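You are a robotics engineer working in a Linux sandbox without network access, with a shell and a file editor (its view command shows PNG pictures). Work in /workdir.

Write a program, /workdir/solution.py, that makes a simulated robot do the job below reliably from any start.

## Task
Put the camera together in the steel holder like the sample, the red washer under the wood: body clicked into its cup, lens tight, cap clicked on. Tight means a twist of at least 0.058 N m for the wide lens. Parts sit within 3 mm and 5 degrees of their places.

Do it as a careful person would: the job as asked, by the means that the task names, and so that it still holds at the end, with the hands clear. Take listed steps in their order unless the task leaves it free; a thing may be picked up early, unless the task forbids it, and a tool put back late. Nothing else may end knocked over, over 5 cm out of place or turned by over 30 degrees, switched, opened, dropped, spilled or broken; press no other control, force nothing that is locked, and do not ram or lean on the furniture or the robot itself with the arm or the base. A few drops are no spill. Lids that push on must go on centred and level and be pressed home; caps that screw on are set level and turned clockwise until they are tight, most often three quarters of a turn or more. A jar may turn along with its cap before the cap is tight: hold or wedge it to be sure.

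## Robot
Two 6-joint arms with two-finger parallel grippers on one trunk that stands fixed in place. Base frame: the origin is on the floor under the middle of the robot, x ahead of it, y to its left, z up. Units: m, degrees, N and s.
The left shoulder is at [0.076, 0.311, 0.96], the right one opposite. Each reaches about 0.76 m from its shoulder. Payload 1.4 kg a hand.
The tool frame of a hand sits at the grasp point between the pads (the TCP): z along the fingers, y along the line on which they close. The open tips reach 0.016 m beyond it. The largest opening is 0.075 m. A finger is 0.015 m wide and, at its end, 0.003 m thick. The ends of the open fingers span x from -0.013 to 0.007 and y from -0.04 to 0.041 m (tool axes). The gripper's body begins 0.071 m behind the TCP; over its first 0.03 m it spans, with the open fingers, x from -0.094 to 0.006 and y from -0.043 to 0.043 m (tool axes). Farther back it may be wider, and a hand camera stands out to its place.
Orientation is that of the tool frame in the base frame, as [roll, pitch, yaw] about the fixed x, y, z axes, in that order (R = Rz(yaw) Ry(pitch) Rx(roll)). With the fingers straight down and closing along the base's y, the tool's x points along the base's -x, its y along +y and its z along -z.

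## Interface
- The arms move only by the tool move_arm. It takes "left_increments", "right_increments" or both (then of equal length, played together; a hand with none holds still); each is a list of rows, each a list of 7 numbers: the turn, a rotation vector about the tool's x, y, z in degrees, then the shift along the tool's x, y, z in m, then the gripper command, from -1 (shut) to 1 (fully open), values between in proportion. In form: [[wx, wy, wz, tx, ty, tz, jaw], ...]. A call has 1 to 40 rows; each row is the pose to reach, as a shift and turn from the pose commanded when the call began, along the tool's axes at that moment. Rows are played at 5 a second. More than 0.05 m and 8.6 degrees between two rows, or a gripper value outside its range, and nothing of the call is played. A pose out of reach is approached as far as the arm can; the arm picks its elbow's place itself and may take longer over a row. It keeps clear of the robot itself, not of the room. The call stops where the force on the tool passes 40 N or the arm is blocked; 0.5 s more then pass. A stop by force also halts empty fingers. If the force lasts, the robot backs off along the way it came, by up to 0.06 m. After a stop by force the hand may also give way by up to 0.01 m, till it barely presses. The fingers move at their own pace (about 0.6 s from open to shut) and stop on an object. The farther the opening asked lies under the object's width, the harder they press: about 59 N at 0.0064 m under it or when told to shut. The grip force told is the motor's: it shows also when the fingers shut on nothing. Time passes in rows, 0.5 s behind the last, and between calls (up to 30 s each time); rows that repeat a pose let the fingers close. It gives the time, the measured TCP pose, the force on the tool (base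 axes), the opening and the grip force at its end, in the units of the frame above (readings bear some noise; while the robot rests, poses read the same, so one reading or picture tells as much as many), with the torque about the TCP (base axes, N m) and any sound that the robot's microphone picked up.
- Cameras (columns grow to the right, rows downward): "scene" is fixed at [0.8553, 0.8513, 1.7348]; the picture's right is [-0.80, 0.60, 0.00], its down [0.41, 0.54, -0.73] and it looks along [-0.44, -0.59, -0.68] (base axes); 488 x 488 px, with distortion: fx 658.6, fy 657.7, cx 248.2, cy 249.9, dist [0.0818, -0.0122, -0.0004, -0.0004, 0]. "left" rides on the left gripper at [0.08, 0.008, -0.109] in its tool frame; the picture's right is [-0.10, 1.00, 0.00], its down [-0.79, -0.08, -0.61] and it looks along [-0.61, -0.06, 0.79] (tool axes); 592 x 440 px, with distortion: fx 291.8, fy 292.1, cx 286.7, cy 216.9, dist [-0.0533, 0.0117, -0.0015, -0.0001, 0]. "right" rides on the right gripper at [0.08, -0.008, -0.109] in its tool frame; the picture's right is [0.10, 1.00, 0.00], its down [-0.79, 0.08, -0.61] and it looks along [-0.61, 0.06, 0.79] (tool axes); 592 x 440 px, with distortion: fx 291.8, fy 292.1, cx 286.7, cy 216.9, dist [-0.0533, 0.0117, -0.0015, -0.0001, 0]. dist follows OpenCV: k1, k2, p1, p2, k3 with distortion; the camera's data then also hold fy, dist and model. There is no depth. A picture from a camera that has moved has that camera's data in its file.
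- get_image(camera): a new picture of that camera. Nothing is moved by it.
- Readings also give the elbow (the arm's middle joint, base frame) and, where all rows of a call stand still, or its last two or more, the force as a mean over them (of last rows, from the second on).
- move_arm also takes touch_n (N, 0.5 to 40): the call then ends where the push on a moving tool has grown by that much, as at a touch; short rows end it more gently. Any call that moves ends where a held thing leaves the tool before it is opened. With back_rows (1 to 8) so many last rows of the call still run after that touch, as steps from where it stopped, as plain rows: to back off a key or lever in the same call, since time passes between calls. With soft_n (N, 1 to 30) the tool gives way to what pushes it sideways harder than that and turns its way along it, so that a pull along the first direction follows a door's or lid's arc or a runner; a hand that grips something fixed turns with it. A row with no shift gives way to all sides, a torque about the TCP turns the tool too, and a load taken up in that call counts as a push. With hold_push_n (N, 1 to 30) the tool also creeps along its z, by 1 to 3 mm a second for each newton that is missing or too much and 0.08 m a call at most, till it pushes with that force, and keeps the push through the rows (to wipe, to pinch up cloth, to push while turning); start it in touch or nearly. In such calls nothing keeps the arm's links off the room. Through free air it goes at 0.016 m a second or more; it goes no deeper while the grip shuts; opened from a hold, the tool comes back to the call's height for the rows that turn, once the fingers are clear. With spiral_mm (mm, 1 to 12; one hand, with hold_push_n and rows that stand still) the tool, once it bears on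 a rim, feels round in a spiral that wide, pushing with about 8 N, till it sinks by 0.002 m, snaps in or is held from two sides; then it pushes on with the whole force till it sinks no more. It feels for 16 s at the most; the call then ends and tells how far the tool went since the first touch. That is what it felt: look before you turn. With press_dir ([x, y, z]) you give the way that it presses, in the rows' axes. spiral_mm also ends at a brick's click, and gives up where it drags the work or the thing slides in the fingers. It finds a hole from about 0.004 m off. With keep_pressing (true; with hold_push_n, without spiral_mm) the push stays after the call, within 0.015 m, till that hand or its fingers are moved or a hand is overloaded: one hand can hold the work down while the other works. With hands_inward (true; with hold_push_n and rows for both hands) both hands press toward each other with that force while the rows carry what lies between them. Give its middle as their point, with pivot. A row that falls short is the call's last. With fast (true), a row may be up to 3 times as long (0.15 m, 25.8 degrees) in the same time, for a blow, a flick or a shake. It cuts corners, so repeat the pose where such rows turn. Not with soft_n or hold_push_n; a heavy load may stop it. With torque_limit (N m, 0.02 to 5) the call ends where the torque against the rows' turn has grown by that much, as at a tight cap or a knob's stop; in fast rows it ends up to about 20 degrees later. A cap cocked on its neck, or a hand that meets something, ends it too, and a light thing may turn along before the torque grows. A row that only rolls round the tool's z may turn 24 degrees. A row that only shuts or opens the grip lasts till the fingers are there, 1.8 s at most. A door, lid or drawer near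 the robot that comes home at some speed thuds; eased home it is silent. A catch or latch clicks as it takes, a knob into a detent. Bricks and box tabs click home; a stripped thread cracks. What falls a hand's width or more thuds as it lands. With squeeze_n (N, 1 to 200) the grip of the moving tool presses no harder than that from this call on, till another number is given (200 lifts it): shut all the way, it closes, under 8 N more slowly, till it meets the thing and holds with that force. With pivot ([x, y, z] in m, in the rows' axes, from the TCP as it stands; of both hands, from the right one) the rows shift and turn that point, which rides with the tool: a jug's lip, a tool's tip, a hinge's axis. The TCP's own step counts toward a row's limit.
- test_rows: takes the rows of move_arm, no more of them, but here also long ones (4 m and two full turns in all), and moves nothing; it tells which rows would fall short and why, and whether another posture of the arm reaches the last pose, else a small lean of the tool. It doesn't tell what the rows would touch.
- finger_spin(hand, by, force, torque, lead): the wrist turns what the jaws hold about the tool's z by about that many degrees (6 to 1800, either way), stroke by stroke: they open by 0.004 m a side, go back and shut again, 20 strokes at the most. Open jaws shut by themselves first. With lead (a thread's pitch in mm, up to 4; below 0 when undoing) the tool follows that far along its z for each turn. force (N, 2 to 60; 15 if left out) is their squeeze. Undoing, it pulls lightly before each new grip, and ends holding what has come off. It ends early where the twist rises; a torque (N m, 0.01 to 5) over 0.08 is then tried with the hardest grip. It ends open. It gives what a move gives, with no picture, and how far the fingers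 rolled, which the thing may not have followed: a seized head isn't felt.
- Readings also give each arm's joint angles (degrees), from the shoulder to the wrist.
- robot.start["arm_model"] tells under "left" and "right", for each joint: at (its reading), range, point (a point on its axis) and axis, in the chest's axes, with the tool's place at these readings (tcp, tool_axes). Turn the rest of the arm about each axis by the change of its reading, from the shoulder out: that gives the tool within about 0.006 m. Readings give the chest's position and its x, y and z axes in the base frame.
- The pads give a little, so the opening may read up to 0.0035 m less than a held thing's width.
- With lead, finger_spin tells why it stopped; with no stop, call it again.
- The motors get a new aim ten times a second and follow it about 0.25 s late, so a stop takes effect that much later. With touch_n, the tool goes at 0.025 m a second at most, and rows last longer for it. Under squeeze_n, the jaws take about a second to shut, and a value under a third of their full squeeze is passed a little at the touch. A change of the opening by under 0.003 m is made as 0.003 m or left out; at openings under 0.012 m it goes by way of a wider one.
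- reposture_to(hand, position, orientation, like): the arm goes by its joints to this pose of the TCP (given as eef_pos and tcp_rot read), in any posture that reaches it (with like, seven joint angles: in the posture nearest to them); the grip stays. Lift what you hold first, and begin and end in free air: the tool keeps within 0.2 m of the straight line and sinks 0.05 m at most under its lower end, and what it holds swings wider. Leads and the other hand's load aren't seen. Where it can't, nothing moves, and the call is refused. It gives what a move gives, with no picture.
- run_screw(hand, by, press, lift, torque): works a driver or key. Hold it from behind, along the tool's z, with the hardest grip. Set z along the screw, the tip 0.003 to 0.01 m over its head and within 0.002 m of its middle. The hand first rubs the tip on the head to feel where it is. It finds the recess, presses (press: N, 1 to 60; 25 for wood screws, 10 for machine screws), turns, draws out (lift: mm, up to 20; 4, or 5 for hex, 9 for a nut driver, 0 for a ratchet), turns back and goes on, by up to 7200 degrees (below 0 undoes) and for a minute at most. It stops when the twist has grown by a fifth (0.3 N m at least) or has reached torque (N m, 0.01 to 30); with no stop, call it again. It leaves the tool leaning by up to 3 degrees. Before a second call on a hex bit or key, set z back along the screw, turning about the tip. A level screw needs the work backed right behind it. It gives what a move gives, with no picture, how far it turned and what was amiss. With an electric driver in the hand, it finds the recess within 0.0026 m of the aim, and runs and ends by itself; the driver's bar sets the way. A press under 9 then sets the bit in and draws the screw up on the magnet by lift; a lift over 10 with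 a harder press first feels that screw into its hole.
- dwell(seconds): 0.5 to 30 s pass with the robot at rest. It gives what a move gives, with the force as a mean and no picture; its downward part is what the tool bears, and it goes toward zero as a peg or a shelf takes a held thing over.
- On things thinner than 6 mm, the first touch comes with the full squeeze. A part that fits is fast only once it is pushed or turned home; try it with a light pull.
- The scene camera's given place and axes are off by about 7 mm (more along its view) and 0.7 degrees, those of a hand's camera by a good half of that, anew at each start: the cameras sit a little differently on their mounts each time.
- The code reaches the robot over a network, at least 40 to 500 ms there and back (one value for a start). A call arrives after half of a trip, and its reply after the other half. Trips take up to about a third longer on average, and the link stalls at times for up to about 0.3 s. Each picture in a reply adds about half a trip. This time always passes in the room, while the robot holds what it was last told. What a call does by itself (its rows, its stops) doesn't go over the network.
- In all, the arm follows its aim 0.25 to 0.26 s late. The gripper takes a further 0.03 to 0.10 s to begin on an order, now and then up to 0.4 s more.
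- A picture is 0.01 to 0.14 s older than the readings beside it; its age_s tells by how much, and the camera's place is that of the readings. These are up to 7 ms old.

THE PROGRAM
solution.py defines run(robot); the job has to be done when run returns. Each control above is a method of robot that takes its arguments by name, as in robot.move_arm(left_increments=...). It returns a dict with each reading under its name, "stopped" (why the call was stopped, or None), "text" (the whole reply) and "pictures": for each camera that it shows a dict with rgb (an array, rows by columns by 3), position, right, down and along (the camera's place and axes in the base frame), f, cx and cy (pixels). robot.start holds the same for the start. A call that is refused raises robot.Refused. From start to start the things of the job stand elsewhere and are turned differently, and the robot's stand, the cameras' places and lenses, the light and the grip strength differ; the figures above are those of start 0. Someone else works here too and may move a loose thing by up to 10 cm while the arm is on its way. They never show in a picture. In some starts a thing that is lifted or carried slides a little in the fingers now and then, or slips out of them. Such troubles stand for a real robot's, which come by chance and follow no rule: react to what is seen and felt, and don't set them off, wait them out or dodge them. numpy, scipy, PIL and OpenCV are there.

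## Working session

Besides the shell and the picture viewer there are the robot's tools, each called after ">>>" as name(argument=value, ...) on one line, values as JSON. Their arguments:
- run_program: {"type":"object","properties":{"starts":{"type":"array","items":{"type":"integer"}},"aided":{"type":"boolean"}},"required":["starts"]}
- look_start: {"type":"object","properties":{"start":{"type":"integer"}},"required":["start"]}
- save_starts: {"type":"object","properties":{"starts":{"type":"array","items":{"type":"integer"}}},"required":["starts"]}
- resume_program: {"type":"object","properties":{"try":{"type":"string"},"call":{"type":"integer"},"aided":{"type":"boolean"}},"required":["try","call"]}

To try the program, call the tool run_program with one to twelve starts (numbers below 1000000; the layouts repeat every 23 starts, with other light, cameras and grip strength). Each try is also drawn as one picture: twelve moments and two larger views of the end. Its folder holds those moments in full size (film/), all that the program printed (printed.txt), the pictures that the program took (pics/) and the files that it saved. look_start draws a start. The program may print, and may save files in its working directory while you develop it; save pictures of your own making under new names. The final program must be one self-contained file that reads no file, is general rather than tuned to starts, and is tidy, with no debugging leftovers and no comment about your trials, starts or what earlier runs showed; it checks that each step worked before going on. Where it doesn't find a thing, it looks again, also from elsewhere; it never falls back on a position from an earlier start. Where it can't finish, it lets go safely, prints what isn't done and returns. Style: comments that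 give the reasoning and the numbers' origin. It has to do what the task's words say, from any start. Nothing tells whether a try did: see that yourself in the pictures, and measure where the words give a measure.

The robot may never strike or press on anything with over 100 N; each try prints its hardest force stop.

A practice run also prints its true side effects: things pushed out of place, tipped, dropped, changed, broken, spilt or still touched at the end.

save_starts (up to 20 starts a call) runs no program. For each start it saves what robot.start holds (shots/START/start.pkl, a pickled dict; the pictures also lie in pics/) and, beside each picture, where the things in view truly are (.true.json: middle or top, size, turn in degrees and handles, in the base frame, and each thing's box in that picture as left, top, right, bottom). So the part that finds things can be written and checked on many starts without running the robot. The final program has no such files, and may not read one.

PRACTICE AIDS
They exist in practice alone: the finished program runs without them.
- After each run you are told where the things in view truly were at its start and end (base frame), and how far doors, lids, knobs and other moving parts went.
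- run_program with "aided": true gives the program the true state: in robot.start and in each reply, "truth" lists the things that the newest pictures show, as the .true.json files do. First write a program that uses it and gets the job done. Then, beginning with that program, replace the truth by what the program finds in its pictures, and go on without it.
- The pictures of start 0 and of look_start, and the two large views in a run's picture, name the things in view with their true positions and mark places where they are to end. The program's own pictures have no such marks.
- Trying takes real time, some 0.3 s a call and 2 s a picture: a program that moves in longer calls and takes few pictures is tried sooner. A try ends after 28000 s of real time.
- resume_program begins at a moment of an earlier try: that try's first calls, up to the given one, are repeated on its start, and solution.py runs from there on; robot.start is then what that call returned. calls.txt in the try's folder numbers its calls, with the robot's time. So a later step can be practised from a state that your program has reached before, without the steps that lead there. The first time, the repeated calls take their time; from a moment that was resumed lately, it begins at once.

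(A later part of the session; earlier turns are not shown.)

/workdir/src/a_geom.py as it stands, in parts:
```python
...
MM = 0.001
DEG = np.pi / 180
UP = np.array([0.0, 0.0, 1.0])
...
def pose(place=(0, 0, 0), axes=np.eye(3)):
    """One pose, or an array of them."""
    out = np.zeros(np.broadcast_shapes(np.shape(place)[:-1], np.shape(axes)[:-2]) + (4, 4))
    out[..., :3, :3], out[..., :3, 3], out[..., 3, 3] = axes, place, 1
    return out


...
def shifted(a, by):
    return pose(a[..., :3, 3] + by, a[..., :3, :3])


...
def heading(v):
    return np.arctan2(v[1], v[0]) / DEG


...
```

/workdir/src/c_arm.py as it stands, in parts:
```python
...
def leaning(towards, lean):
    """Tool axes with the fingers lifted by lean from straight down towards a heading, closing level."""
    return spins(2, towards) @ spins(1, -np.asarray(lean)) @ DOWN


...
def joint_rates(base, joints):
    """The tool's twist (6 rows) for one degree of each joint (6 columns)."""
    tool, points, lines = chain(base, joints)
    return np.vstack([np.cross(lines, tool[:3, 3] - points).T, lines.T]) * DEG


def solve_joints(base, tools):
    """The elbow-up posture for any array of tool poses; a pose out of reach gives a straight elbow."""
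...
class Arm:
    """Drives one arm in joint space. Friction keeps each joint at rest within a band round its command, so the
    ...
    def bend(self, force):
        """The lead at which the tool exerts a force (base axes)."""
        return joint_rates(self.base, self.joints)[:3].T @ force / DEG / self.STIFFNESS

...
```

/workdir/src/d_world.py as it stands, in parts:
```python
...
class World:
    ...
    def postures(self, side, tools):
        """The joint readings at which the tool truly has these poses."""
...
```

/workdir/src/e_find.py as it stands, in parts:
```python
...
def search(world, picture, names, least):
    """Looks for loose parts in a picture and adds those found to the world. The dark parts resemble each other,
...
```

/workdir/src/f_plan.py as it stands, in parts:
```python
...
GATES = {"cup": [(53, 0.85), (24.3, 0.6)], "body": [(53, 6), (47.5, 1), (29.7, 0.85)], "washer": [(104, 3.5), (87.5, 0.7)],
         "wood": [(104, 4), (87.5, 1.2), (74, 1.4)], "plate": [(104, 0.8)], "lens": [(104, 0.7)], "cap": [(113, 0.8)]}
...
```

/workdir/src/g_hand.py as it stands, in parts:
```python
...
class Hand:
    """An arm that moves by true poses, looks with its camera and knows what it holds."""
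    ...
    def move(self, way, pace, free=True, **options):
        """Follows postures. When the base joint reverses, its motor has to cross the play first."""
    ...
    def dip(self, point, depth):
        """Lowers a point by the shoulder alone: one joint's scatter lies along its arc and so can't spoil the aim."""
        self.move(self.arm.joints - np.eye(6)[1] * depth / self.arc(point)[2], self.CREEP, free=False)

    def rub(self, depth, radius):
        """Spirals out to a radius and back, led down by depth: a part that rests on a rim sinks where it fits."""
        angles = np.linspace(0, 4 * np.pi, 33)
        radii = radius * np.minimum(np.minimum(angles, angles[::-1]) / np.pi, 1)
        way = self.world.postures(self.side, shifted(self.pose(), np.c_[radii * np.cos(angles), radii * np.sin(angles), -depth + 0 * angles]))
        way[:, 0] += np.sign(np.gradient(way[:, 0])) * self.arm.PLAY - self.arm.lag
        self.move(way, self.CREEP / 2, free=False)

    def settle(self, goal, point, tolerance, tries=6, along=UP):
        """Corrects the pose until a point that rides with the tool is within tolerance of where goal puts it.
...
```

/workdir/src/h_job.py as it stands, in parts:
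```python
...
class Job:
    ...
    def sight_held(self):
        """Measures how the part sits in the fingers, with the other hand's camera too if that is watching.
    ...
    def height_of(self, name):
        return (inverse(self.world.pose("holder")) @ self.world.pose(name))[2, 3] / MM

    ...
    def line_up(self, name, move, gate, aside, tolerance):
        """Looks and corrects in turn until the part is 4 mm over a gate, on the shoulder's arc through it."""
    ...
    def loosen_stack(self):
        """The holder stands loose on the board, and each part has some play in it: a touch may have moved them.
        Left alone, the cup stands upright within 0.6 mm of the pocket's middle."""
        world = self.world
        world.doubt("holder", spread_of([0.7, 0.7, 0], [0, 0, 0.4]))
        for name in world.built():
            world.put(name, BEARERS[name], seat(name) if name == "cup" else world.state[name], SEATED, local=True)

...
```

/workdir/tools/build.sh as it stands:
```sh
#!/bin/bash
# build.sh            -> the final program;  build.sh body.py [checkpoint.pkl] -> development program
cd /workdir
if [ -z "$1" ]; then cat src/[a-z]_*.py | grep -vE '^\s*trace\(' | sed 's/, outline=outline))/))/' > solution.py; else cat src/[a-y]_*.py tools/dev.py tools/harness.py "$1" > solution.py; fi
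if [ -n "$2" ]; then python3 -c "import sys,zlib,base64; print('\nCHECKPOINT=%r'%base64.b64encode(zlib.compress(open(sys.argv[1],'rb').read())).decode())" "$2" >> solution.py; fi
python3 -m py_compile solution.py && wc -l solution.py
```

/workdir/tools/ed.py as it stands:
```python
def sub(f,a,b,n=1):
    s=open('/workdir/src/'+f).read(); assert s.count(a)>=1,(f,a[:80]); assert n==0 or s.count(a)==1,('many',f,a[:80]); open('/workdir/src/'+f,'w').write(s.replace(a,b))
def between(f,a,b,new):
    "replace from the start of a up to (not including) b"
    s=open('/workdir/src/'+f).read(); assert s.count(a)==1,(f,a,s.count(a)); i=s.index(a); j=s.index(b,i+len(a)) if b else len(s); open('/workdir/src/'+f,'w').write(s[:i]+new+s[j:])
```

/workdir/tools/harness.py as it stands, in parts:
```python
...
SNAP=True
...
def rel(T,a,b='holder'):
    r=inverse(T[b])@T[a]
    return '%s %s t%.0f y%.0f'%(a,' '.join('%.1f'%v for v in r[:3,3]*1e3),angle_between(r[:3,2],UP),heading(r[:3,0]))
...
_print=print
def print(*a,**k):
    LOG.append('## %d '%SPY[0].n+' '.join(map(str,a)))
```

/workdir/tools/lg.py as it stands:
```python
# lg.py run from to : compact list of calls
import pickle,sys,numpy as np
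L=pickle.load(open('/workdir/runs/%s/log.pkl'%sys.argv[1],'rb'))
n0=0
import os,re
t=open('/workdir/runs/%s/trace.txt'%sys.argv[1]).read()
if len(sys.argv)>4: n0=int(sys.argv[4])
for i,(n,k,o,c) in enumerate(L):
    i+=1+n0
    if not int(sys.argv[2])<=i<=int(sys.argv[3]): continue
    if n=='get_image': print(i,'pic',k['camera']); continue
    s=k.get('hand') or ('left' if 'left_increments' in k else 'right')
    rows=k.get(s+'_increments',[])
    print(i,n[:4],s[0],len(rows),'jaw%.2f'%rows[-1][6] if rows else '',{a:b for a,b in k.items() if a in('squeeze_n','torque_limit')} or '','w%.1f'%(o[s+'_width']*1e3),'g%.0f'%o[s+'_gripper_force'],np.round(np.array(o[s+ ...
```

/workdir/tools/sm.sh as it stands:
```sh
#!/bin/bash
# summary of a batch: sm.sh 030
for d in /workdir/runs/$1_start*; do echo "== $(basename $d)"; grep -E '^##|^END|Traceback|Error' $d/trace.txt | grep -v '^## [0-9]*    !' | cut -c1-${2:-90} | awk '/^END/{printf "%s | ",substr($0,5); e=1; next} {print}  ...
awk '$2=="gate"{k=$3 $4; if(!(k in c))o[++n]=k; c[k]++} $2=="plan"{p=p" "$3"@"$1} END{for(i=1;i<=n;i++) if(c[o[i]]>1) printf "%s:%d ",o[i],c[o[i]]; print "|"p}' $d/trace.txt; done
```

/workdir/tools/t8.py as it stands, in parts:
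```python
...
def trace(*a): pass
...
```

```bash
cd /workdir; tools/sm.sh 042 | uniq -f2 -c | cut -c5-230; grep -H '^##' runs/042_*/trace.txt | cut -c6-160; grep -H '!' runs/042_*/trace.txt | grep -v snap | cut -c6-200 | head -20
```

```text
  1 == 042_start129
  1 ## 227 wood: the wood lies otherwise than was thought
  1 cup 0.0 0.0 12.0 t0 y-24 | body 0.0 0.0 25.6 t0 y88 | washer 0.0 1.0 53.0 t0 y-165 | wood 0.0 0.0 57.5 t0 y0 | plate 1.0 0.0 92.0 t0 y-48 | lens 0.0 0.0 95.7 t0 y79 | cap 0.0 0.0 104.0 t0 y-156 | 
  1 cup53:2 body29.7:2 washer87.5:2 lens104:2 | cup@16 body@90 body@110 washer@159 wood@200 wood@220 wood@230 plate@273 lens@305 cap@437
  1 == 042_start138
  1 ## 287 washer: the washer has slid in the fingers
  1 cup -1.0 0.0 12.0 t0 y-57 | body -1.0 0.0 25.6 t0 y87 | washer -1.0 -1.0 53.0 t0 y139 | wood -1.0 0.0 57.5 t0 y-1 | plate 0.0 0.0 92.0 t0 y-104 | lens -1.0 0.0 95.7 t0 y138 | cap -1.0 0.0 104.0 t0 y-128 | 
  1 washer104:2 washer87.5:14 wood74:2 lens104:2 | cup@12 cup@32 body@106 washer@167 washer@293 wood@342 plate@404 lens@434 cap@556
  1 == 042_start139
  1 ## 299 plate: the plate has slid in the fingers
  1 ## 454 cap: the cap has slid in the fingers
  1 cup 0.0 0.0 12.0 t0 y-42 | body 0.0 0.0 25.6 t0 y86 | washer 0.0 0.0 53.0 t0 y-98 | wood 0.0 0.0 57.5 t0 y179 | plate 1.0 0.0 92.0 t0 y-86 | lens 0.0 0.0 95.7 t0 y-21 | cap 0.0 0.0 104.0 t0 y103 | 
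  1 cup24.3:2 body29.7:2 wood87.5:2 lens104:2 | cup@15 body@104 washer@157 wood@197 wood@217 plate@267 lens@305 cap@438 cap@457
  1 == 042_start140
  1 cup 0.0 0.0 12.0 t0 y-44 | body 0.0 0.0 25.6 t0 y87 | washer 0.0 0.0 53.0 t0 y-40 | wood 0.0 0.0 57.5 t0 y0 | plate 0.0 0.0 92.0 t0 y-66 | lens 0.0 0.0 95.7 t0 y127 | cap 0.0 0.0 104.0 t0 y-73 | 
  1 lens104:3 | cup@19 body@95 body@113 washer@158 wood@194 plate@250 lens@274 cap@417
  1 == 042_start141
  1 cup 0.0 0.0 12.0 t0 y103 | body 0.0 0.0 25.6 t0 y88 | washer 0.0 -1.0 53.0 t0 y-54 | wood 0.0 0.0 57.5 t0 y0 | plate 0.0 0.0 92.0 t0 y-45 | lens 0.0 0.0 95.7 t0 y-21 | cap 0.0 0.0 104.0 t0 y117 | 
  1 | cup@17 body@89 body@108 washer@158 wood@198 plate@251 lens@289 cap@417
  1 == 042_start142
  1 cup 0.0 0.0 12.0 t0 y-22 | body 0.0 0.0 25.6 t0 y86 | washer 0.0 0.0 53.0 t0 y-114 | wood 0.0 0.0 57.5 t0 y178 | plate 1.0 0.0 92.0 t0 y-165 | lens 0.0 0.0 95.7 t0 y-133 | cap 0.0 0.0 104.0 t0 y59 | 
  1 cap113:2 | cup@13 body@78 body@99 washer@143 wood@180 wood@198 plate@242 plate@260 lens@296 cap@417
  1 == 042_start143
  1 ## 434 cap: the cap can't be made out between the fingers
  1 ## 441 cap: the cap has slid in the fingers
  1 cup -1.0 -1.0 12.0 t0 y-145 | body -1.0 -1.0 25.6 t0 y87 | washer -1.0 -1.0 53.0 t0 y-167 | wood -1.0 -1.0 57.5 t0 y-2 | plate 0.0 -1.0 92.0 t0 y-58 | lens -1.0 -1.0 95.7 t0 y-56 | cap -1.0 -1.0 104.0 t0 y-67 | 
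  1 cup53:2 cup24.3:2 lens104:2 | cup@13 body@85 body@104 washer@153 wood@196 wood@218 plate@260 lens@289 cap@425 cap@436 cap@445
  1 == 042_start144
  1 ## 220 wood: the wood has slid in the fingers
  1 ## 321 lens: the lens has slid in the fingers
  1 cup 0.0 -1.0 12.0 t0 y-114 | body 0.0 -1.0 25.6 t0 y86 | washer 0.0 0.0 53.0 t0 y-55 | wood 0.0 0.0 57.5 t0 y178 | plate 0.0 -1.0 92.0 t0 y-104 | lens 0.0 -1.0 95.7 t0 y26 | cap 0.0 -1.0 104.0 t0 y-26 | 
  1 cup24.3:2 body29.7:2 washer87.5:2 lens104:2 | cup@13 cup@35 body@90 washer@141 wood@183 wood@204 wood@223 plate@257 lens@307 lens@325 cap@441
  1 == 042_start145
  1 ## 109 body: the body has slid in the fingers
  1 ## 272 body: the body won't go in
  1 cup 0.0 -1.0 12.0 t0 y160 | body 0.0 -1.0 25.6 t0 y87 | washer -1.0 -1.0 53.0 t0 y-120 | wood 0.0 -1.0 57.5 t0 y0 | plate 0.0 -1.0 92.0 t0 y-135 | lens 0.0 -1.0 95.7 t0 y166 | cap 0.0 -1.0 104.0 t0 y-175 | 
  1 body53:2 body47.5:2 body29.7:14 washer87.5:3 lens104:2 | cup@13 body@94 body@111 body@276 body@285 washer@341 wood@400 plate@440 lens@475 cap@603
  1 == 042_start146
  1 ## 102 body: stopped in row 5 (left hand): the held thing left the tool; the commanded pos
  1 cup 0.0 0.0 12.0 t0 y-11 | body 0.0 0.0 25.6 t0 y87 | washer -1.0 -1.0 53.0 t0 y-77 | wood 0.0 0.0 57.5 t0 y-1 | plate 0.0 0.0 92.0 t0 y-83 | lens 0.0 0.0 95.7 t0 y-87 | cap 0.0 0.0 106.0 t0 y-68 | 
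  1 | cup@16 body@90 body@109 washer@164 wood@202 plate@246 lens@274 cap@411
  1 == 042_start147
  1 ## 277 lens: the lens lies otherwise than was thought
  1 cup 0.0 0.0 12.0 t0 y51 | body 0.0 0.0 25.6 t0 y87 | washer 0.0 -1.0 53.0 t0 y-57 | wood 0.0 -1.0 57.5 t0 y-1 | plate 1.0 -1.0 92.0 t0 y172 | lens 0.0 0.0 95.7 t0 y14 | cap 0.0 0.0 106.0 t0 y-46 | 
  1 cup24.3:2 | cup@13 body@94 washer@138 wood@180 wood@200 plate@244 lens@274 lens@280 cap@427
  1 == 042_start148
  1 ## 171 wood: the wood has slid in the fingers
  2 ## 270 lens: the lens has slid in the fingers
  1 cup 0.0 0.0 12.0 t0 y79 | body 0.0 0.0 25.6 t0 y87 | washer -1.0 0.0 53.0 t0 y-114 | wood 0.0 0.0 57.5 t0 y-1 | plate 1.0 0.0 92.0 t0 y-146 | lens 0.0 0.0 95.7 t0 y-126 | cap 0.0 -1.0 106.0 t0 y174 | 
  1 cup53:2 cup24.3:2 | cup@13 body@66 washer@114 wood@157 wood@173 wood@181 plate@221 lens@256 lens@272 lens@281 cap@407
042_start129/trace.txt:## 227 wood: the wood lies otherwise than was thought
042_start138/trace.txt:## 287 washer: the washer has slid in the fingers
042_start139/trace.txt:## 299 plate: the plate has slid in the fingers
042_start139/trace.txt:## 454 cap: the cap has slid in the fingers
042_start143/trace.txt:## 434 cap: the cap can't be made out between the fingers
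042_start143/trace.txt:## 441 cap: the cap has slid in the fingers
042_start144/trace.txt:## 220 wood: the wood has slid in the fingers
042_start144/trace.txt:## 321 lens: the lens has slid in the fingers
042_start145/trace.txt:## 109 body: the body has slid in the fingers
042_start145/trace.txt:## 272 body: the body won't go in
042_start146/trace.txt:## 102 body: stopped in row 5 (left hand): the held thing left the tool; the commanded pose is now the measured one
042_start147/trace.txt:## 277 lens: the lens lies otherwise than was thought
042_start148/trace.txt:## 171 wood: the wood has slid in the fingers
042_start148/trace.txt:## 270 lens: the lens has slid in the fingers
042_start148/trace.txt:## 277 lens: the lens has slid in the fingers
042_start129/trace.txt:   !429 stopped in row 8 (left hand): the torque grew by the amount asked; the commanded pose is now the measured one
042_start129/trace.txt:   !434 stopped in row 9 (left hand): the torque grew by the amount asked; the commanded pose is now the measured one
042_start140/trace.txt:   !407 stopped in row 11 (left hand): the torque grew by the amount asked; the commanded pose is now the measured one
042_start140/trace.txt:   !414 stopped in row 5 (left hand): the torque grew by the amount asked; the commanded pose is now the measured one
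042_start141/trace.txt:   !414 stopped in row 12 (left hand): the torque grew by the amount asked; the commanded pose is now the measured one
042_start146/trace.txt:   !102 stopped in row 5 (left hand): the held thing left the tool; the commanded pose is now the measured one
042_start146/trace.txt:   !395 stopped in row 16 (right hand): the torque grew by the amount asked; the commanded pose is now the measured one
042_start146/trace.txt:   !401 stopped in row 10 (right hand): the torque grew by the amount asked; the commanded pose is now the measured one
042_start146/trace.txt:   !408 stopped in row 5 (right hand): the torque grew by the amount asked; the commanded pose is now the measured one
```

```bash
cd /workdir; cat src/b_kit.py
```

```text
# ---------------------------------------------------------------- the kit
# Sizes (mm) were measured by fitting these shapes to close pictures. A part's origin is the middle of its
# lower face as it sits in the finished camera; the board's and the holder's lie in the board's top face.

TABLE_HEIGHT = 0.750
BOARD_HEIGHT = 0.758

SHAPES = {
    "cup": [Solid("dark", 0.1, 35.65, r=15.4), Solid("black", 35.55, 35.75, r=10.9), Solid("black", 0, 0.2, r=6.5)],
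    "body": [Solid("dark", 0, 23, r=9.9), Solid("dark", 23, 27.9, r=17.25, hy=15.4),
             Solid("dark", 27.9, 62.4, r=11), Solid("black", 62.4, 78, r=8.2)],
    "washer": [Solid("red", 0, 4, r=19, bore=11.7)],
    "wood": [Solid("wood", 0, 35, hx=25, hy=55, bore=12.2)],
    "plate": [Solid("brass", 0, 4, r=23, bore=9)],
    "lens": [Solid("dark", 0, 12.2, r=14.8), Solid("steel", 12.2, 14, r=14.6, traced=False),
             Solid("dark", 14, 14.2, r=13)],
    "cap": [Solid("blue", 0, 11.6, r=17.3)],
}
# The parts in the order of assembly, each with the height of its origin in the holder (from the sample).
SEATS = {"cup": 12, "body": 25, "washer": 53, "wood": 57, "plate": 92, "lens": 96, "cap": 105}
# What each part is centred by.
BEARERS = {"cup": "holder", "body": "cup", "washer": "body", "wood": "body", "plate": "body", "lens": "body", "cap": "lens"}
# The two rings are kept on short posts on the board, 7 mm up.
POSTS = {"washer": (-55, 205), "plate": (40, 210)}
POST_HEIGHT = 7

CUP_RINGS = np.array([7, 15, 23])
# Points along each part's edges.
HULLS = {name: np.vstack([solid.edges(np.zeros(3), 10 * MM)[0] for solid in SHAPES[name]]) for name in SEATS}


def seat(name):
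    """A part's pose in the holder. The flats of the body's flange face the two uprights."""
    return pose([0, 0, SEATS.get(name, 0) * MM], about_z(90 if name == "body" else 0))


def resting_poses(name):
    """The ways a part can lie still on a level face at the origin, each with a cost for being unsteady."""
    def all_round(height, tilt, along, cost):
        return [(pose([0, 0, height * MM], about_z(towards) @ spins(0, tilt)) @ pose([0, 0, -along * MM]), cost)
                for towards in range(0, 360, 15)]

    if name == "body":
        # It lies on a flat of its flange and on the end of its thread, 7 degrees from level.
        return all_round(15.4, 97.4, 27.9, 0)
    if name == "wood":
        return all_round(0, 0, 0, 0) + all_round(55, 90, 17.5, 3) + all_round(55, -90, 17.5, 3)
    return [(np.eye(4), 0)] + (all_round(15.4, 90, 18, 2) if name == "cup" else [])


def sample_shape():
    """The finished camera, lying on its own base with its wood (middle 74.5 mm up the stack) on edge."""
    lying = pose(np.array([12.2, -6.5, 34.7]) * MM, turn([90 * DEG, 0, 0]) @ about_z(90)) @ pose([0, 0, -74.5 * MM])
    solids = [Solid("pale", 0, 9.4, hx=70, hy=70)]
    for name in SEATS:
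        for solid in map(copy.copy, SHAPES[name]):
            solid.frame, solid.traced = lying @ seat(name) @ solid.frame, name == "wood"
            solids.append(solid)
    return solids


SHAPES["sample"] = sample_shape()
SHAPES["holder"] = ([Solid("steel", 0, 12, hx=42, hy=60), Solid("steel", 12, 24.3, hx=25, hy=25),
                     Solid("black", 24.2, 24.35, r=16)]
                    + [Solid("steel", 24.3, 52.7, hx=3.9, hy=9.9, at=(x, 0)) for x in (-20.15, 20.15)]
                    + [Solid("steel", 12, 72, r=3.55, at=(30, y)) for y in (-45, 45)])
SHAPES["board"] = [Solid("white", -8, 0, hx=125, hy=300), Solid("steel", 0, 24, r=16, bore=11.2, at=(40, 115)),
                   Solid("steel", 0, 10.9, r=11, at=POSTS["washer"], traced=False),
                   Solid("steel", 0, 10.9, r=8.3, at=POSTS["plate"], traced=False)]
# Where the holder and the sample belong on the board; the pictures correct it.
FIXTURES = {"holder": (60, 0), "sample": (48, -190)}
```

```bash
cd /workdir; grep -E 'gate washer|^##|plan washer|watch' runs/042_start138/trace.txt | cut -c1-150 | head -40; grep -E 'gate body|^##|plan body|watch' runs/042_start145/trace.txt | cut -c1-150 | head -50
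```

```text
44 watch -2.5 82.1
120 watch 4.1 -90.3
167 plan washer left final c1.6 w38 take(h52 l50) put(h-30 l50)
179 watch -33.0 62.2
193 gate washer 104 101.3 T: 2.0 0.0 101.0 t0 y-173 E: 1.2 0.7 101.3 t0 y-31
204 gate washer 87.5 86.4 T: 1.0 -1.0 86.0 t1 y-172 E: -0.2 -0.4 86.4 t1 y-30
208 gate washer 87.5 87.1 T: 3.0 -2.0 87.0 t1 y-172 E: 1.3 -1.6 87.1 t2 y-30
218 gate washer 87.5 87.8 T: 2.0 -2.0 87.0 t1 y-172 E: 0.5 -1.1 87.8 t2 y-30
222 gate washer 87.5 89.0 T: 4.0 -4.0 89.0 t1 y-172 E: 2.5 -3.7 89.0 t1 y-30
239 gate washer 87.5 88.5 T: 3.0 -2.0 88.0 t0 y-173 E: 2.1 -1.6 88.5 t1 y-31
243 gate washer 87.5 88.9 T: 5.0 -4.0 89.0 t1 y-173 E: 3.9 -3.3 88.9 t1 y-31
255 gate washer 87.5 87.2 T: 1.0 -2.0 87.0 t1 y-173 E: -0.6 -1.7 87.2 t1 y-31
259 gate washer 87.5 88.0 T: 2.0 -3.0 88.0 t0 y-172 E: 0.9 -2.3 88.0 t1 y-31
270 gate washer 87.5 86.8 T: 1.0 -0.0 86.0 t1 y-173 E: 0.1 0.3 86.8 t1 y-31
274 gate washer 87.5 87.1 T: 2.0 -2.0 87.0 t0 y-173 E: 1.1 -1.4 87.1 t1 y-32
283 gate washer 87.5 88.1 T: 2.0 -3.0 88.0 t0 y-173 E: 0.8 -2.5 88.1 t1 y-32
## 287 washer: the washer has slid in the fingers
293 plan washer left final c2.1 w38 take(h-25 l33) put(h-83 l60)
304 watch -86.4 12.1
314 gate washer 104 98.4 T: -0.0 -0.0 98.0 t1 y140 E: -0.6 1.1 98.4 t1 y-83
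321 gate washer 87.5 86.5 T: 0.0 -1.0 86.0 t0 y139 E: -0.2 -0.6 86.5 t0 y-83
325 gate washer 87.5 86.0 T: 1.0 0.0 85.0 t0 y140 E: 0.7 0.5 86.0 t0 y-83
336 gate washer 87.5 82.9 T: -0.0 -0.0 82.0 t1 y140 E: -0.6 0.1 82.9 t1 y-83
353 watch -92.5 2.2
414 watch -47.7 42.1
444 watch -47.7 42.1
570 watch 21.1 82.1
23 watch 4.7 -88.4
94 plan body left final c5.5 w22 take(h56 l33) put(h-20 l70)
## 109 body: the body has slid in the fingers
111 plan body left final c0.4 w22 take(h57 l35) put(h-21 l70)
113 watch -21.7 73.0
123 gate body 53 46.9 T: -1.7 -0.1 46.6 t1 y97 E: -1.9 0.8 46.9 t1 y90
129 gate body 47.5 41.0 T: -1.7 0.9 40.6 t1 y97 E: -1.0 1.5 41.0 t1 y90
136 gate body 29.7 28.1 T: -0.7 -0.1 28.6 t1 y97 E: -0.6 0.2 28.1 t1 y90
140 gate body 29.7 27.8 T: 0.0 -1.0 27.6 t0 y97 E: -0.9 -1.3 27.8 t1 y90
152 gate body 29.7 27.8 T: -0.7 -0.1 27.6 t1 y96 E: -0.8 0.3 27.8 t1 y90
156 gate body 29.7 27.7 T: 0.0 -1.0 27.6 t0 y97 E: -0.8 -0.5 27.7 t1 y90
198 gate body 29.7 28.4 T: 0.3 -1.1 28.6 t1 y96 E: 0.4 0.0 28.4 t1 y90
202 gate body 29.7 28.7 T: 0.3 -2.1 28.6 t1 y96 E: 0.4 -0.7 28.7 t1 y90
216 gate body 29.7 28.2 T: -0.7 -1.1 28.6 t1 y96 E: -0.7 -0.5 28.2 t1 y91
220 gate body 29.7 27.9 T: -0.7 -2.1 27.6 t1 y96 E: -0.2 -1.7 27.9 t1 y91
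230 gate body 29.7 28.1 T: -0.4 -0.1 28.6 t2 y96 E: 0.1 1.0 28.1 t2 y91
234 gate body 29.7 28.2 T: -2.4 -1.1 28.6 t2 y96 E: -0.1 0.5 28.2 t2 y91
265 gate body 29.7 28.3 T: -1.7 -2.1 28.6 t1 y96 E: -0.2 -1.0 28.3 t1 y92
269 gate body 29.7 27.9 T: -0.7 -3.1 27.6 t1 y96 E: -0.1 -1.8 27.9 t1 y92
## 272 body: the body won't go in
276 plan body left relay c16.7 w22 take(h-21 l73) put(h-77 l33)
285 plan body left final c1.0 w22 take(h-121 l27) put(h0 l70)
297 watch -0.97 83.1
307 gate body 53 50.6 T: -1.7 -1.0 50.6 t1 y91 E: -0.8 -0.4 50.6 t1 y90
317 gate body 47.5 42.5 T: -1.7 -1.0 42.6 t1 y90 E: -0.5 -0.1 42.5 t1 y90
330 gate body 29.7 27.8 T: -0.7 -1.0 27.6 t1 y90 E: -0.3 -0.2 27.8 t1 y90
334 gate body 29.7 26.7 T: -1.0 -2.0 26.6 t0 y90 E: -1.0 -1.4 26.7 t1 y91
355 watch 49.9 -48.5
410 watch 94.8 -8.4
451 watch -3.6 -88.4
485 watch 19.5 -78.4
614 watch 170.2 -88.5
```

```bash
cd /workdir; cat > tools/t9.py <<'E'
import glob,re,sys,numpy as np,collections
stat=collections.defaultdict(list)
for f in sorted(sum([glob.glob(f'runs/{r}_start*/trace.txt') for r in sys.argv[1:]],[])):
    prev=None; h=0
    for l in open(f):
        m=re.search(r'plan (\w+) (\w+) final.*put\(h(-?\d+) l(-?\d+)',l)
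        if m: side=m[2]; h=int(m[3])
        m=re.match(r'(\d+) gate (\w+) ([\d.]+) ([\d.]+) T: (\S+) (\S+) (\S+) .* E: (\S+) (\S+) (\S+)',l)
        if not m: continue
        cur=(int(m[1]),m[2],float(m[3]),float(m[4]),np.array([float(m[5]),float(m[6])]),np.array([float(m[8]),float(m[9])]))
        if prev and prev[1:3]==cur[1:3] and cur[0]-prev[0]<=4:
            a=np.radians(-30 if side=='left' else 30); out=np.array([np.cos(a),np.sin(a)]); lat=np.array([-out[1],out[0]])
            ok=cur[3]<cur[2]-2
            stat[cur[1],cur[2]].append((ok,prev[2]-prev[3],(cur[5]-prev[5])@out,(cur[5]-prev[5])@lat,prev[3]-cur[3],f[5:17]))
            prev=None
        else: prev=cur
for k,v in sorted(stat.items()):
    ok=np.array([x[0] for x in v]); a=np.array([x[1:5] for x in v])
    print(k,len(v),'ok',ok.sum(),'| ok: under %.1f out %.1f lat %.1f sank %.1f'%tuple(a[ok].mean(0)) if ok.any() else '', '| fail: under %.1f out %.1f lat %.1f sank %.1f'%tuple(a[~ok].mean(0)) if (~ok).any() else '')
E
python3 tools/t9.py 037 038 039 040 041 042
```

```text
('body', 29.7) 19 ok 12 | ok: under 1.7 out 0.5 lat -0.7 sank 1.1 | fail: under 1.5 out 0.5 lat -0.7 sank 0.1
('body', 47.5) 1 ok 1 | ok: under 1.9 out -0.6 lat -0.5 sank 4.4 
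('body', 53.0) 2 ok 2 | ok: under 1.9 out -0.4 lat -0.0 sank 3.9 
('cap', 113.0) 2 ok 2 | ok: under 1.2 out 0.4 lat -0.4 sank 1.7 
('cup', 24.3) 19 ok 18 | ok: under 1.0 out 0.2 lat 0.0 sank 3.1 | fail: under -3.2 out 0.9 lat 0.3 sank 4.5
('cup', 53.0) 14 ok 14 | ok: under 1.1 out 0.4 lat 0.1 sank 3.4 
('lens', 104.0) 19 ok 15 | ok: under 0.8 out 0.1 lat 0.3 sank 4.0 | fail: under 0.1 out 2.7 lat 0.2 sank -0.1
('plate', 104.0) 15 ok 2 | ok: under 0.9 out -0.1 lat 0.3 sank 4.8 | fail: under -1.7 out 1.9 lat 1.6 sank 0.2
('washer', 87.5) 30 ok 14 | ok: under 1.2 out -0.0 lat 0.3 sank 3.6 | fail: under 0.2 out 1.7 lat -0.1 sank -0.6
('washer', 104.0) 3 ok 3 | ok: under 1.0 out -0.5 lat 0.2 sank 3.4 
('wood', 74.0) 7 ok 7 | ok: under 1.3 out -0.3 lat 1.3 sank 4.2 
('wood', 87.5) 9 ok 9 | ok: under 1.0 out -0.8 lat 1.0 sank 5.0 
('wood', 104.0) 2 ok 2 | ok: under 1.5 out 0.1 lat -0.3 sank 3.2 
```

```bash
cd /workdir; export OMP_NUM_THREADS=1; cat > /tmp/g.py <<'E'
exec(open('/workdir/src/a_geom.py').read()); exec(open('/workdir/src/b_kit.py').read()); exec(open('/workdir/src/c_arm.py').read())
base=np.array([0.06,0.3,0.96])
for x,y in [(0.505,-0.09),(0.555,0.01),(0.605,0.06),(0.655,0.06),(0.505,0.11)]:
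  for lean in (30,50,70):
    p=np.array([x,y,0.85]); h=heading(p-base)
    q=solve_joints(base,pose(p,leaning(h,lean)))
    J=joint_rates(base,q)[:3]
    g=J@(J.T@UP/DEG/Arm.STIFFNESS)
    print(x,y,lean,q.round(0),(g/MM).round(1),round(np.linalg.norm(g[:2])/g[2],2))
E
python3 /tmp/g.py; grep -h -E 'gate plate' runs/0{37,38,39,40,41,42}_*/trace.txt | awk '$5>102' | cut -c1-120 | head -40; grep -c 'gate plate' runs/0{37,38,39,40,41,42}_*/trace.txt | grep -v ':1$'
```

```text
0.505 -0.09 30 [-41.  64.  39.  47.  -0.   0.] [ 2.3 -2.   6. ] 0.52
0.505 -0.09 50 [-41.  45.  84.   1.   0.   0.] [ 3.2 -2.8  7.7] 0.56
0.505 -0.09 70 [-41.  44. 105. -39.  -0.  -0.] [ 3.1 -2.7  9.2] 0.45
0.555 0.01 30 [-30.  57.  53.  41.   0.   0.] [ 2.7 -1.6  5.7] 0.56
0.555 0.01 50 [-30.  42.  90.  -2.  -0.   0.] [ 3.7 -2.2  7.4] 0.59
0.555 0.01 70 [-30.  41. 110. -41.  -0.  -0.] [ 3.5 -2.1  8.8] 0.46
0.605 0.06 30 [-24.  66.  34.  49.   0.   0.] [ 2.8 -1.2  6. ] 0.51
0.605 0.06 50 [-24.  46.  82.   2.  -0.  -0.] [ 3.9 -1.7  7.7] 0.56
0.605 0.06 70 [-24.  44. 104. -38.  -0.   0.] [ 3.8 -1.7  9.2] 0.45
0.655 0.06 30 [-22.  77.  14.  59.  -0.  -0.] [ 2.7 -1.1  6.1] 0.48
0.655 0.06 50 [-22.  57.  61.  11.  -0.  -0.] [ 3.9 -1.6  8.6] 0.49
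0.655 0.06 70 [-22.  52.  88. -30.   0.  -0.] [ 3.8 -1.5 10.1] 0.41
0.505 0.11 30 [-23.  34.  92.  23.  -0.  -0.] [ 3.  -1.3  4.4] 0.74
0.505 0.11 50 [-23.  25. 118. -13.  -0.  -0.] [ 3.9 -1.7  6. ] 0.71
0.505 0.11 70 [-23.  29. 135. -54.  -0.   0.] [ 3.6 -1.5  7.3] 0.54
264 gate plate 104 107.3 T: 2.0 -1.0 107.0 t0 y-134 E: 1.7 -1.2 107.3 t0 y-12
268 gate plate 104 107.1 T: 7.1 2.9 106.0 t3 y-133 E: 5.5 2.7 107.1 t2 y-11
285 gate plate 104 107.2 T: 3.0 -1.0 107.0 t0 y-133 E: 2.0 -0.7 107.2 t0 y-12
313 gate plate 104 107.3 T: 2.0 -1.1 107.0 t2 y-160 E: 1.3 -0.7 107.3 t1 y-39
317 gate plate 104 106.4 T: 6.0 -2.1 106.0 t3 y-161 E: 5.3 -0.4 106.4 t3 y-39
347 gate plate 104 106.8 T: 3.0 1.0 106.0 t1 y177 E: 0.9 -0.6 106.8 t3 y-62
351 gate plate 104 106.6 T: 6.0 -0.1 106.0 t2 y177 E: 4.4 -1.6 106.6 t2 y-62
360 gate plate 104 106.4 T: 2.0 2.9 106.0 t3 y177 E: -0.1 1.0 106.4 t3 y-62
382 gate plate 104 106.2 T: 1.0 0.9 106.0 t2 y-145 E: -0.1 0.7 106.2 t1 y-22
386 gate plate 104 106.5 T: 4.0 1.9 106.0 t2 y-144 E: 3.0 2.7 106.5 t2 y-22
401 gate plate 104 106.1 T: 3.0 -0.0 106.0 t1 y-144 E: 1.0 0.7 106.1 t1 y-22
405 gate plate 104 106.4 T: 6.0 1.0 106.0 t0 y-144 E: 4.0 2.5 106.4 t1 y-22
414 gate plate 104 105.9 T: 3.0 -1.0 106.0 t1 y-145 E: 1.7 0.0 105.9 t1 y-23
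418 gate plate 104 105.8 T: 6.0 0.0 106.0 t0 y-145 E: 5.2 1.9 105.8 t0 y-23
427 gate plate 104 105.8 T: 2.0 -1.1 106.0 t2 y-145 E: -0.5 0.2 105.8 t1 y-23
431 gate plate 104 105.4 T: 3.0 -0.1 106.0 t2 y-145 E: 1.2 1.3 105.4 t1 y-23
440 gate plate 104 105.4 T: 2.0 -0.0 106.0 t1 y-145 E: -0.1 1.2 105.4 t1 y-23
444 gate plate 104 105.8 T: 5.0 1.0 106.0 t0 y-145 E: 3.7 2.0 105.8 t1 y-23
459 gate plate 104 105.7 T: 2.0 -2.1 106.0 t2 y-146 E: 0.1 -1.3 105.7 t3 y-24
463 gate plate 104 105.8 T: 4.0 -3.0 106.0 t1 y-146 E: 2.3 -2.1 105.8 t2 y-25
486 gate plate 104 104.6 T: 1.1 -0.0 106.0 t3 y-112 E: 0.3 0.3 104.6 t1 y9
490 gate plate 104 103.4 T: 1.1 -1.0 106.0 t2 y-112 E: 1.0 -1.0 103.4 t1 y9
499 gate plate 104 103.5 T: 1.1 -1.0 106.0 t2 y-112 E: -0.2 -0.0 103.5 t1 y8
503 gate plate 104 103.0 T: 2.1 -1.0 106.0 t2 y-112 E: 0.5 -0.9 103.0 t1 y8
512 gate plate 104 104.2 T: 2.1 -1.0 105.0 t2 y-112 E: 1.9 0.5 104.2 t1 y8
516 gate plate 104 104.2 T: 3.0 -2.0 106.0 t1 y-112 E: 2.9 -0.7 104.2 t2 y8
529 gate plate 104 104.9 T: -0.9 -1.0 106.0 t3 y-112 E: -1.0 -0.5 104.9 t1 y7
533 gate plate 104 104.2 T: 0.1 -2.0 106.0 t2 y-112 E: -0.3 -1.9 104.2 t0 y7
272 gate plate 104 103.0 T: 0.1 0.1 103.0 t4 y-61 E: -0.8 0.5 103.0 t4 y-22
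298 gate plate 104 103.2 T: -1.0 0.0 103.0 t1 y-61 E: -1.3 0.2 103.2 t1 y-23
runs/037_start1/trace.txt:0
runs/038_start78/trace.txt:28
runs/038_start83/trace.txt:0
runs/039_start89/trace.txt:2
runs/040_start111/trace.txt:2
runs/041_start129/trace.txt:0
runs/042_start139/trace.txt:0
```

```bash
cd /workdir; cat tools/full.py tools/ck.py; cat tools/harness.py | head -120; python3 tools/lg.py 042_start138 198 210
```

```text
def body(job,r):
    try:
        if 'board' not in job.world.state: job.survey(); save(job,r,'survey')
        for n in SEATS:
            if n in job.done: continue
            job.install(n); save(job,r,n)
    except (Stuck,Lost) as e: print('STUCK',e)
    job.withdraw()
    if r.T:
        r.get_image(camera='scene')
        for n in SEATS: LOG.append('END '+rel(r.T,n))
    _print('done',len(job.done),'calls',r.n,'lost',sum(l.startswith('##') for l in LOG))
# ck.py RUN CALL : checkpoint /tmp/ck.pkl from the snapshot at that picture call
import pickle,sys
S=pickle.load(open('/workdir/runs/%s/snaps.pkl'%sys.argv[1],'rb'))
open('/tmp/ck.pkl','wb').write(next(x[3] for x in S if x[0]==int(sys.argv[2])))

# ================= development harness
import pickle, traceback, io
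SNAP=True
np.set_printoptions(precision=1,suppress=True,linewidth=200)
LIMIT=1100
class Limit(Exception): pass
class Spy:
    def __init__(s,robot):
        s.r=robot; s.start=robot.start; s.Refused=robot.Refused; s.log=[]; s.T=true_poses(robot.start.get('truth')); s.n=0; s.job=None; s.limit=LIMIT; s.snaps=[]
    def __getattr__(s,name):
        def call(**k):
            if s.n>=s.limit: raise Limit()
            out=getattr(s.r,name)(**k); s.n+=1
            s.T.update(true_poses(out.get('truth')))
            for p in out['pictures'].values():
                s.pic=p
                if s.job and SNAP:
                    b=io.BytesIO(); _P(b).dump((s.job,s.T,s.n,None)); s.snaps.append((s.n,k.get('camera'),{a:v for a,v in p.items() if a!='rgb'},b.getvalue()))
            s.log.append((name,k,{a:b for a,b in out.items() if a!='pictures'},{h:a.command for h,a in s.job.world.arms.items()} if s.job else None))
            for l in out['text'].split('\n'):
                if 'reach' in l or 'stopped' in l or 'short' in l or 'heard' in l:
                    LOG.append('   !%d %s'%(s.n,l[:160]))

            return out
        return call
def rel(T,a,b='holder'):
    r=inverse(T[b])@T[a]
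    return '%s %s t%.0f y%.0f'%(a,' '.join('%.1f'%v for v in r[:3,3]*1e3),angle_between(r[:3,2],UP),heading(r[:3,0]))
def est(job,a,b='holder'):
    return rel({a:job.world.pose(a),b:job.world.pose(b)},a,b)
LOG=[]; CAND=[]
def trace(kind,*a):
    r=SPY[0]; job=r.job; w=job.world
    if kind=='candidate': CAND[:]=a; return
    if kind=='travel':
        if CAND[3]>1.5 or CAND[0]>1 or CAND[1]>1: LOG.append('%d travel out%d back%d lift%d lack%.1f ends %.1f %.1f min %.1f'%(r.n,*CAND))
        return
    def f(x):
        if isinstance(x,SimpleNamespace):
            d=x.__dict__
            if 'final' in d: return '%s %s c%.1f w%.0f take(h%.0f l%.0f) put(h%.0f l%.0f)'%(x.side,'final' if x.final else 'relay',x.cost,x.width*1e3,heading(x.take[:3,2]),angle_between(x.take[:3,2],-UP),heading(x.put[:3,2]),angle_between(x.put[:3,2],-UP))
            return '['+' '.join('%s%.2f'%(k[0],d[k]) for k in ('worth','score','in_sight') if k in d)+']'
        if isinstance(x,float): return '%.1f'%x if abs(x)>2 else '%.2f'%x
        if isinstance(x,np.ndarray) and x.shape==(6,): return str(np.r_[x[:3]*1e3,x[3:]/DEG])
        return str(x)[:60]
    t='%d %s %s'%(r.n,kind,' '.join(map(f,a)))
    n=a[0] if a and isinstance(a[0],str) else 'lens' if kind in('stroke','lens') else None
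    if n in r.T and 'holder' in r.T and kind!='plan':
        t+=' T:'+rel(r.T,n)[len(n):]+(' E:'+est(job,n)[len(n):] if n in w.state else '')
    LOG.append(t)
SPY=[]
class _P(pickle.Pickler):
    def persistent_id(s,o):
        if isinstance(o,Spy): return 'spy'
        if isinstance(o,type) and globals().get(o.__name__) is o and o.__module__==Spy.__module__: return o.__name__
class _U(pickle.Unpickler):
    def persistent_load(s,k): return s.spy if k=='spy' else globals()[k]
def save(job,r,tag):
    with open('ck_%s_%d.pkl'%(tag,r.n),'wb') as f: _P(f).dump((job,r.T,r.n,r.__dict__.get('extra')))
def restore(spy):
    import io,base64,zlib
    u=_U(io.BytesIO(zlib.decompress(base64.b64decode(CHECKPOINT)))); u.spy=spy
    job,spy.T,spy.n,spy.extra=u.load(); return job
def run(robot):
    spy=Spy(robot); SPY.append(spy); job=restore(spy) if 'CHECKPOINT' in globals() else Job(spy); spy.job=job
    try: body(job,spy)
    except Exception as e: LOG.append(traceback.format_exc(limit=-4)); _print('CRASH',repr(e)[:100])
    finally: pickle.dump(spy.log,open('log.pkl','wb')); pickle.dump(spy.snaps,open('snaps.pkl','wb')); open('trace.txt','w').write('\n'.join(LOG)+'\n')
import sys
_print=print
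def print(*a,**k):
    LOG.append('## %d '%SPY[0].n+' '.join(map(str,a)))
198 move l 9 jaw-1.00  w36.7 g14 [553.7   9.4 857.1] [30.8, 40.6, 0.0, 90.6, -1.8, 91.4, 1.6] 
199 move l 9 jaw-1.00  w36.7 g14 [552.9   9.6 856.6] [30.7, 40.6, 0.0, 90.7, -1.5, 91.4, 2.3] 
200 pic left
201 pic right
202 move l 12 jaw-1.00  w36.7 g14 [553.1   9.5 852. ] [30.7, 41.2, 0.0, 90.7, -1.9, 91.4, 2.3] 
203 pic left
204 pic right
205 move l 26 jaw-1.00  w36.7 g15 [555.4   9.3 852.2] [30.6, 41.4, 0.0, 90.4, -2.2, 91.2, 2.4] 
206 move l 26 jaw-1.00  w36.7 g18 [554.3   7.9 852.4] [30.8, 41.2, 0.0, 91.1, -3.2, 91.5, 2.6] 
207 pic left
208 pic right
209 move l 10 jaw-1.00  w36.7 g17 [556.3   8.5 855. ] [30.6, 41.1, 0.0, 91.1, -3.5, 91.5, 2.6] 
210 pic left
```

```bash
cd /workdir; python3 - <<'E'
exec(open('/workdir/tools/ed.py').read())
between('g_hand.py','    def rub(self, depth, radius):','    def settle(','''    def rub(self, depth, radius):
        """Spirals out to a radius and back, led down by depth: a part that rests on a rim sinks where it fits.
        While it rests there, the soft arm gives way outward by about half the depth, so it is led inward too."""
        angles = np.linspace(0, 4 * np.pi, 33)
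        give = joint_rates(self.arm.base, self.arm.joints)[:3] @ self.arm.bend(UP)
        across = radius * np.c_[np.cos(angles), np.sin(angles)] - depth * give[:2] / give[2]
        across *= np.minimum(np.minimum(angles, angles[::-1]) / np.pi, 1)[:, None]
        way = self.world.postures(self.side, shifted(self.pose(), np.c_[across, np.full(len(angles), -depth)]))
        way[:, 0] += np.sign(np.gradient(way[:, 0])) * self.arm.PLAY - self.arm.lag
        self.move(way, self.CREEP / 2, free=False)

''')
E
grep -n -A14 'def rub' src/g_hand.py; cat > tools/rubtest.py <<'E'

def old_rub(self, depth, radius):
    angles = np.linspace(0, 4 * np.pi, 33)
    radii = radius * np.minimum(np.minimum(angles, angles[::-1]) / np.pi, 1)
    way = self.world.postures(self.side, shifted(self.pose(), np.c_[radii * np.cos(angles), radii * np.sin(angles), -depth + 0 * angles]))
    way[:, 0] += np.sign(np.gradient(way[:, 0])) * self.arm.PLAY - self.arm.lag
    self.move(way, self.CREEP / 2, free=False)
def body(job,r):
    global SNAP; SNAP=False
    r.limit=3000
    hand,world=job.hand,job.world; name=hand.held; gate=GATES[name][-1][0] if name!='wood' else 87.5
    job.still_fits=lambda *a:None
    res=[]
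    for k in range(28):
        a=np.radians(-30+[0,180,90,270,45,315,0][k//2%7]); aside=2*MM*np.array([np.cos(a),np.sin(a),0])
        job.line_up(name,None,gate,aside,0.6*MM)
        hand.dip(world.pose(name)[:3,3],(job.height_of(name)-gate+4.5)*MM); job.sight_held()
        trace('dip',name,k,job.height_of(name))
        if job.height_of(name)>gate-2:
            (old_rub if k%2 else Hand.rub)(hand,(job.height_of(name)-gate+4.5)*MM,2*MM); job.loosen_stack(); job.sight_held()
            ok=job.height_of(name)<gate-2
            trace('rub',name,'old' if k%2 else 'new',ok,rel(r.T,'body'))
            res.append((k%2,ok))
        hand.dip(world.pose(name)[:3,3],(job.height_of(name)-gate-4)*MM); job.sight_held()
    _print('new',[o for k,o in res if not k],'old',[o for k,o in res if k])
E
python3 tools/ck.py 042_start138 201; tools/build.sh tools/rubtest.py /tmp/ck.pkl
```

```text
94:    def rub(self, depth, radius):
95-        """Spirals out to a radius and back, led down by depth: a part that rests on a rim sinks where it fits.
96-        While it rests there, the soft arm gives way outward by about half the depth, so it is led inward too."""
97-        angles = np.linspace(0, 4 * np.pi, 33)
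98-        give = joint_rates(self.arm.base, self.arm.joints)[:3] @ self.arm.bend(UP)
99-        across = radius * np.c_[np.cos(angles), np.sin(angles)] - depth * give[:2] / give[2]
100-        across *= np.minimum(np.minimum(angles, angles[::-1]) / np.pi, 1)[:, None]
101-        way = self.world.postures(self.side, shifted(self.pose(), np.c_[across, np.full(len(angles), -depth)]))
102-        way[:, 0] += np.sign(np.gradient(way[:, 0])) * self.arm.PLAY - self.arm.lag
103-        self.move(way, self.CREEP / 2, free=False)
104-
105-    def settle(self, goal, point, tolerance, tries=6, along=UP):
106-        """Corrects the pose until a point that rides with the tool is within tolerance of where goal puts it.
107-        The distance along the way it is to go next, and angles (1 degree as 0.25 mm), count less, and not at all
108-        within the arm's own scatter. Every joint that stirs adds scatter, so few are used."""
2291 solution.py
```

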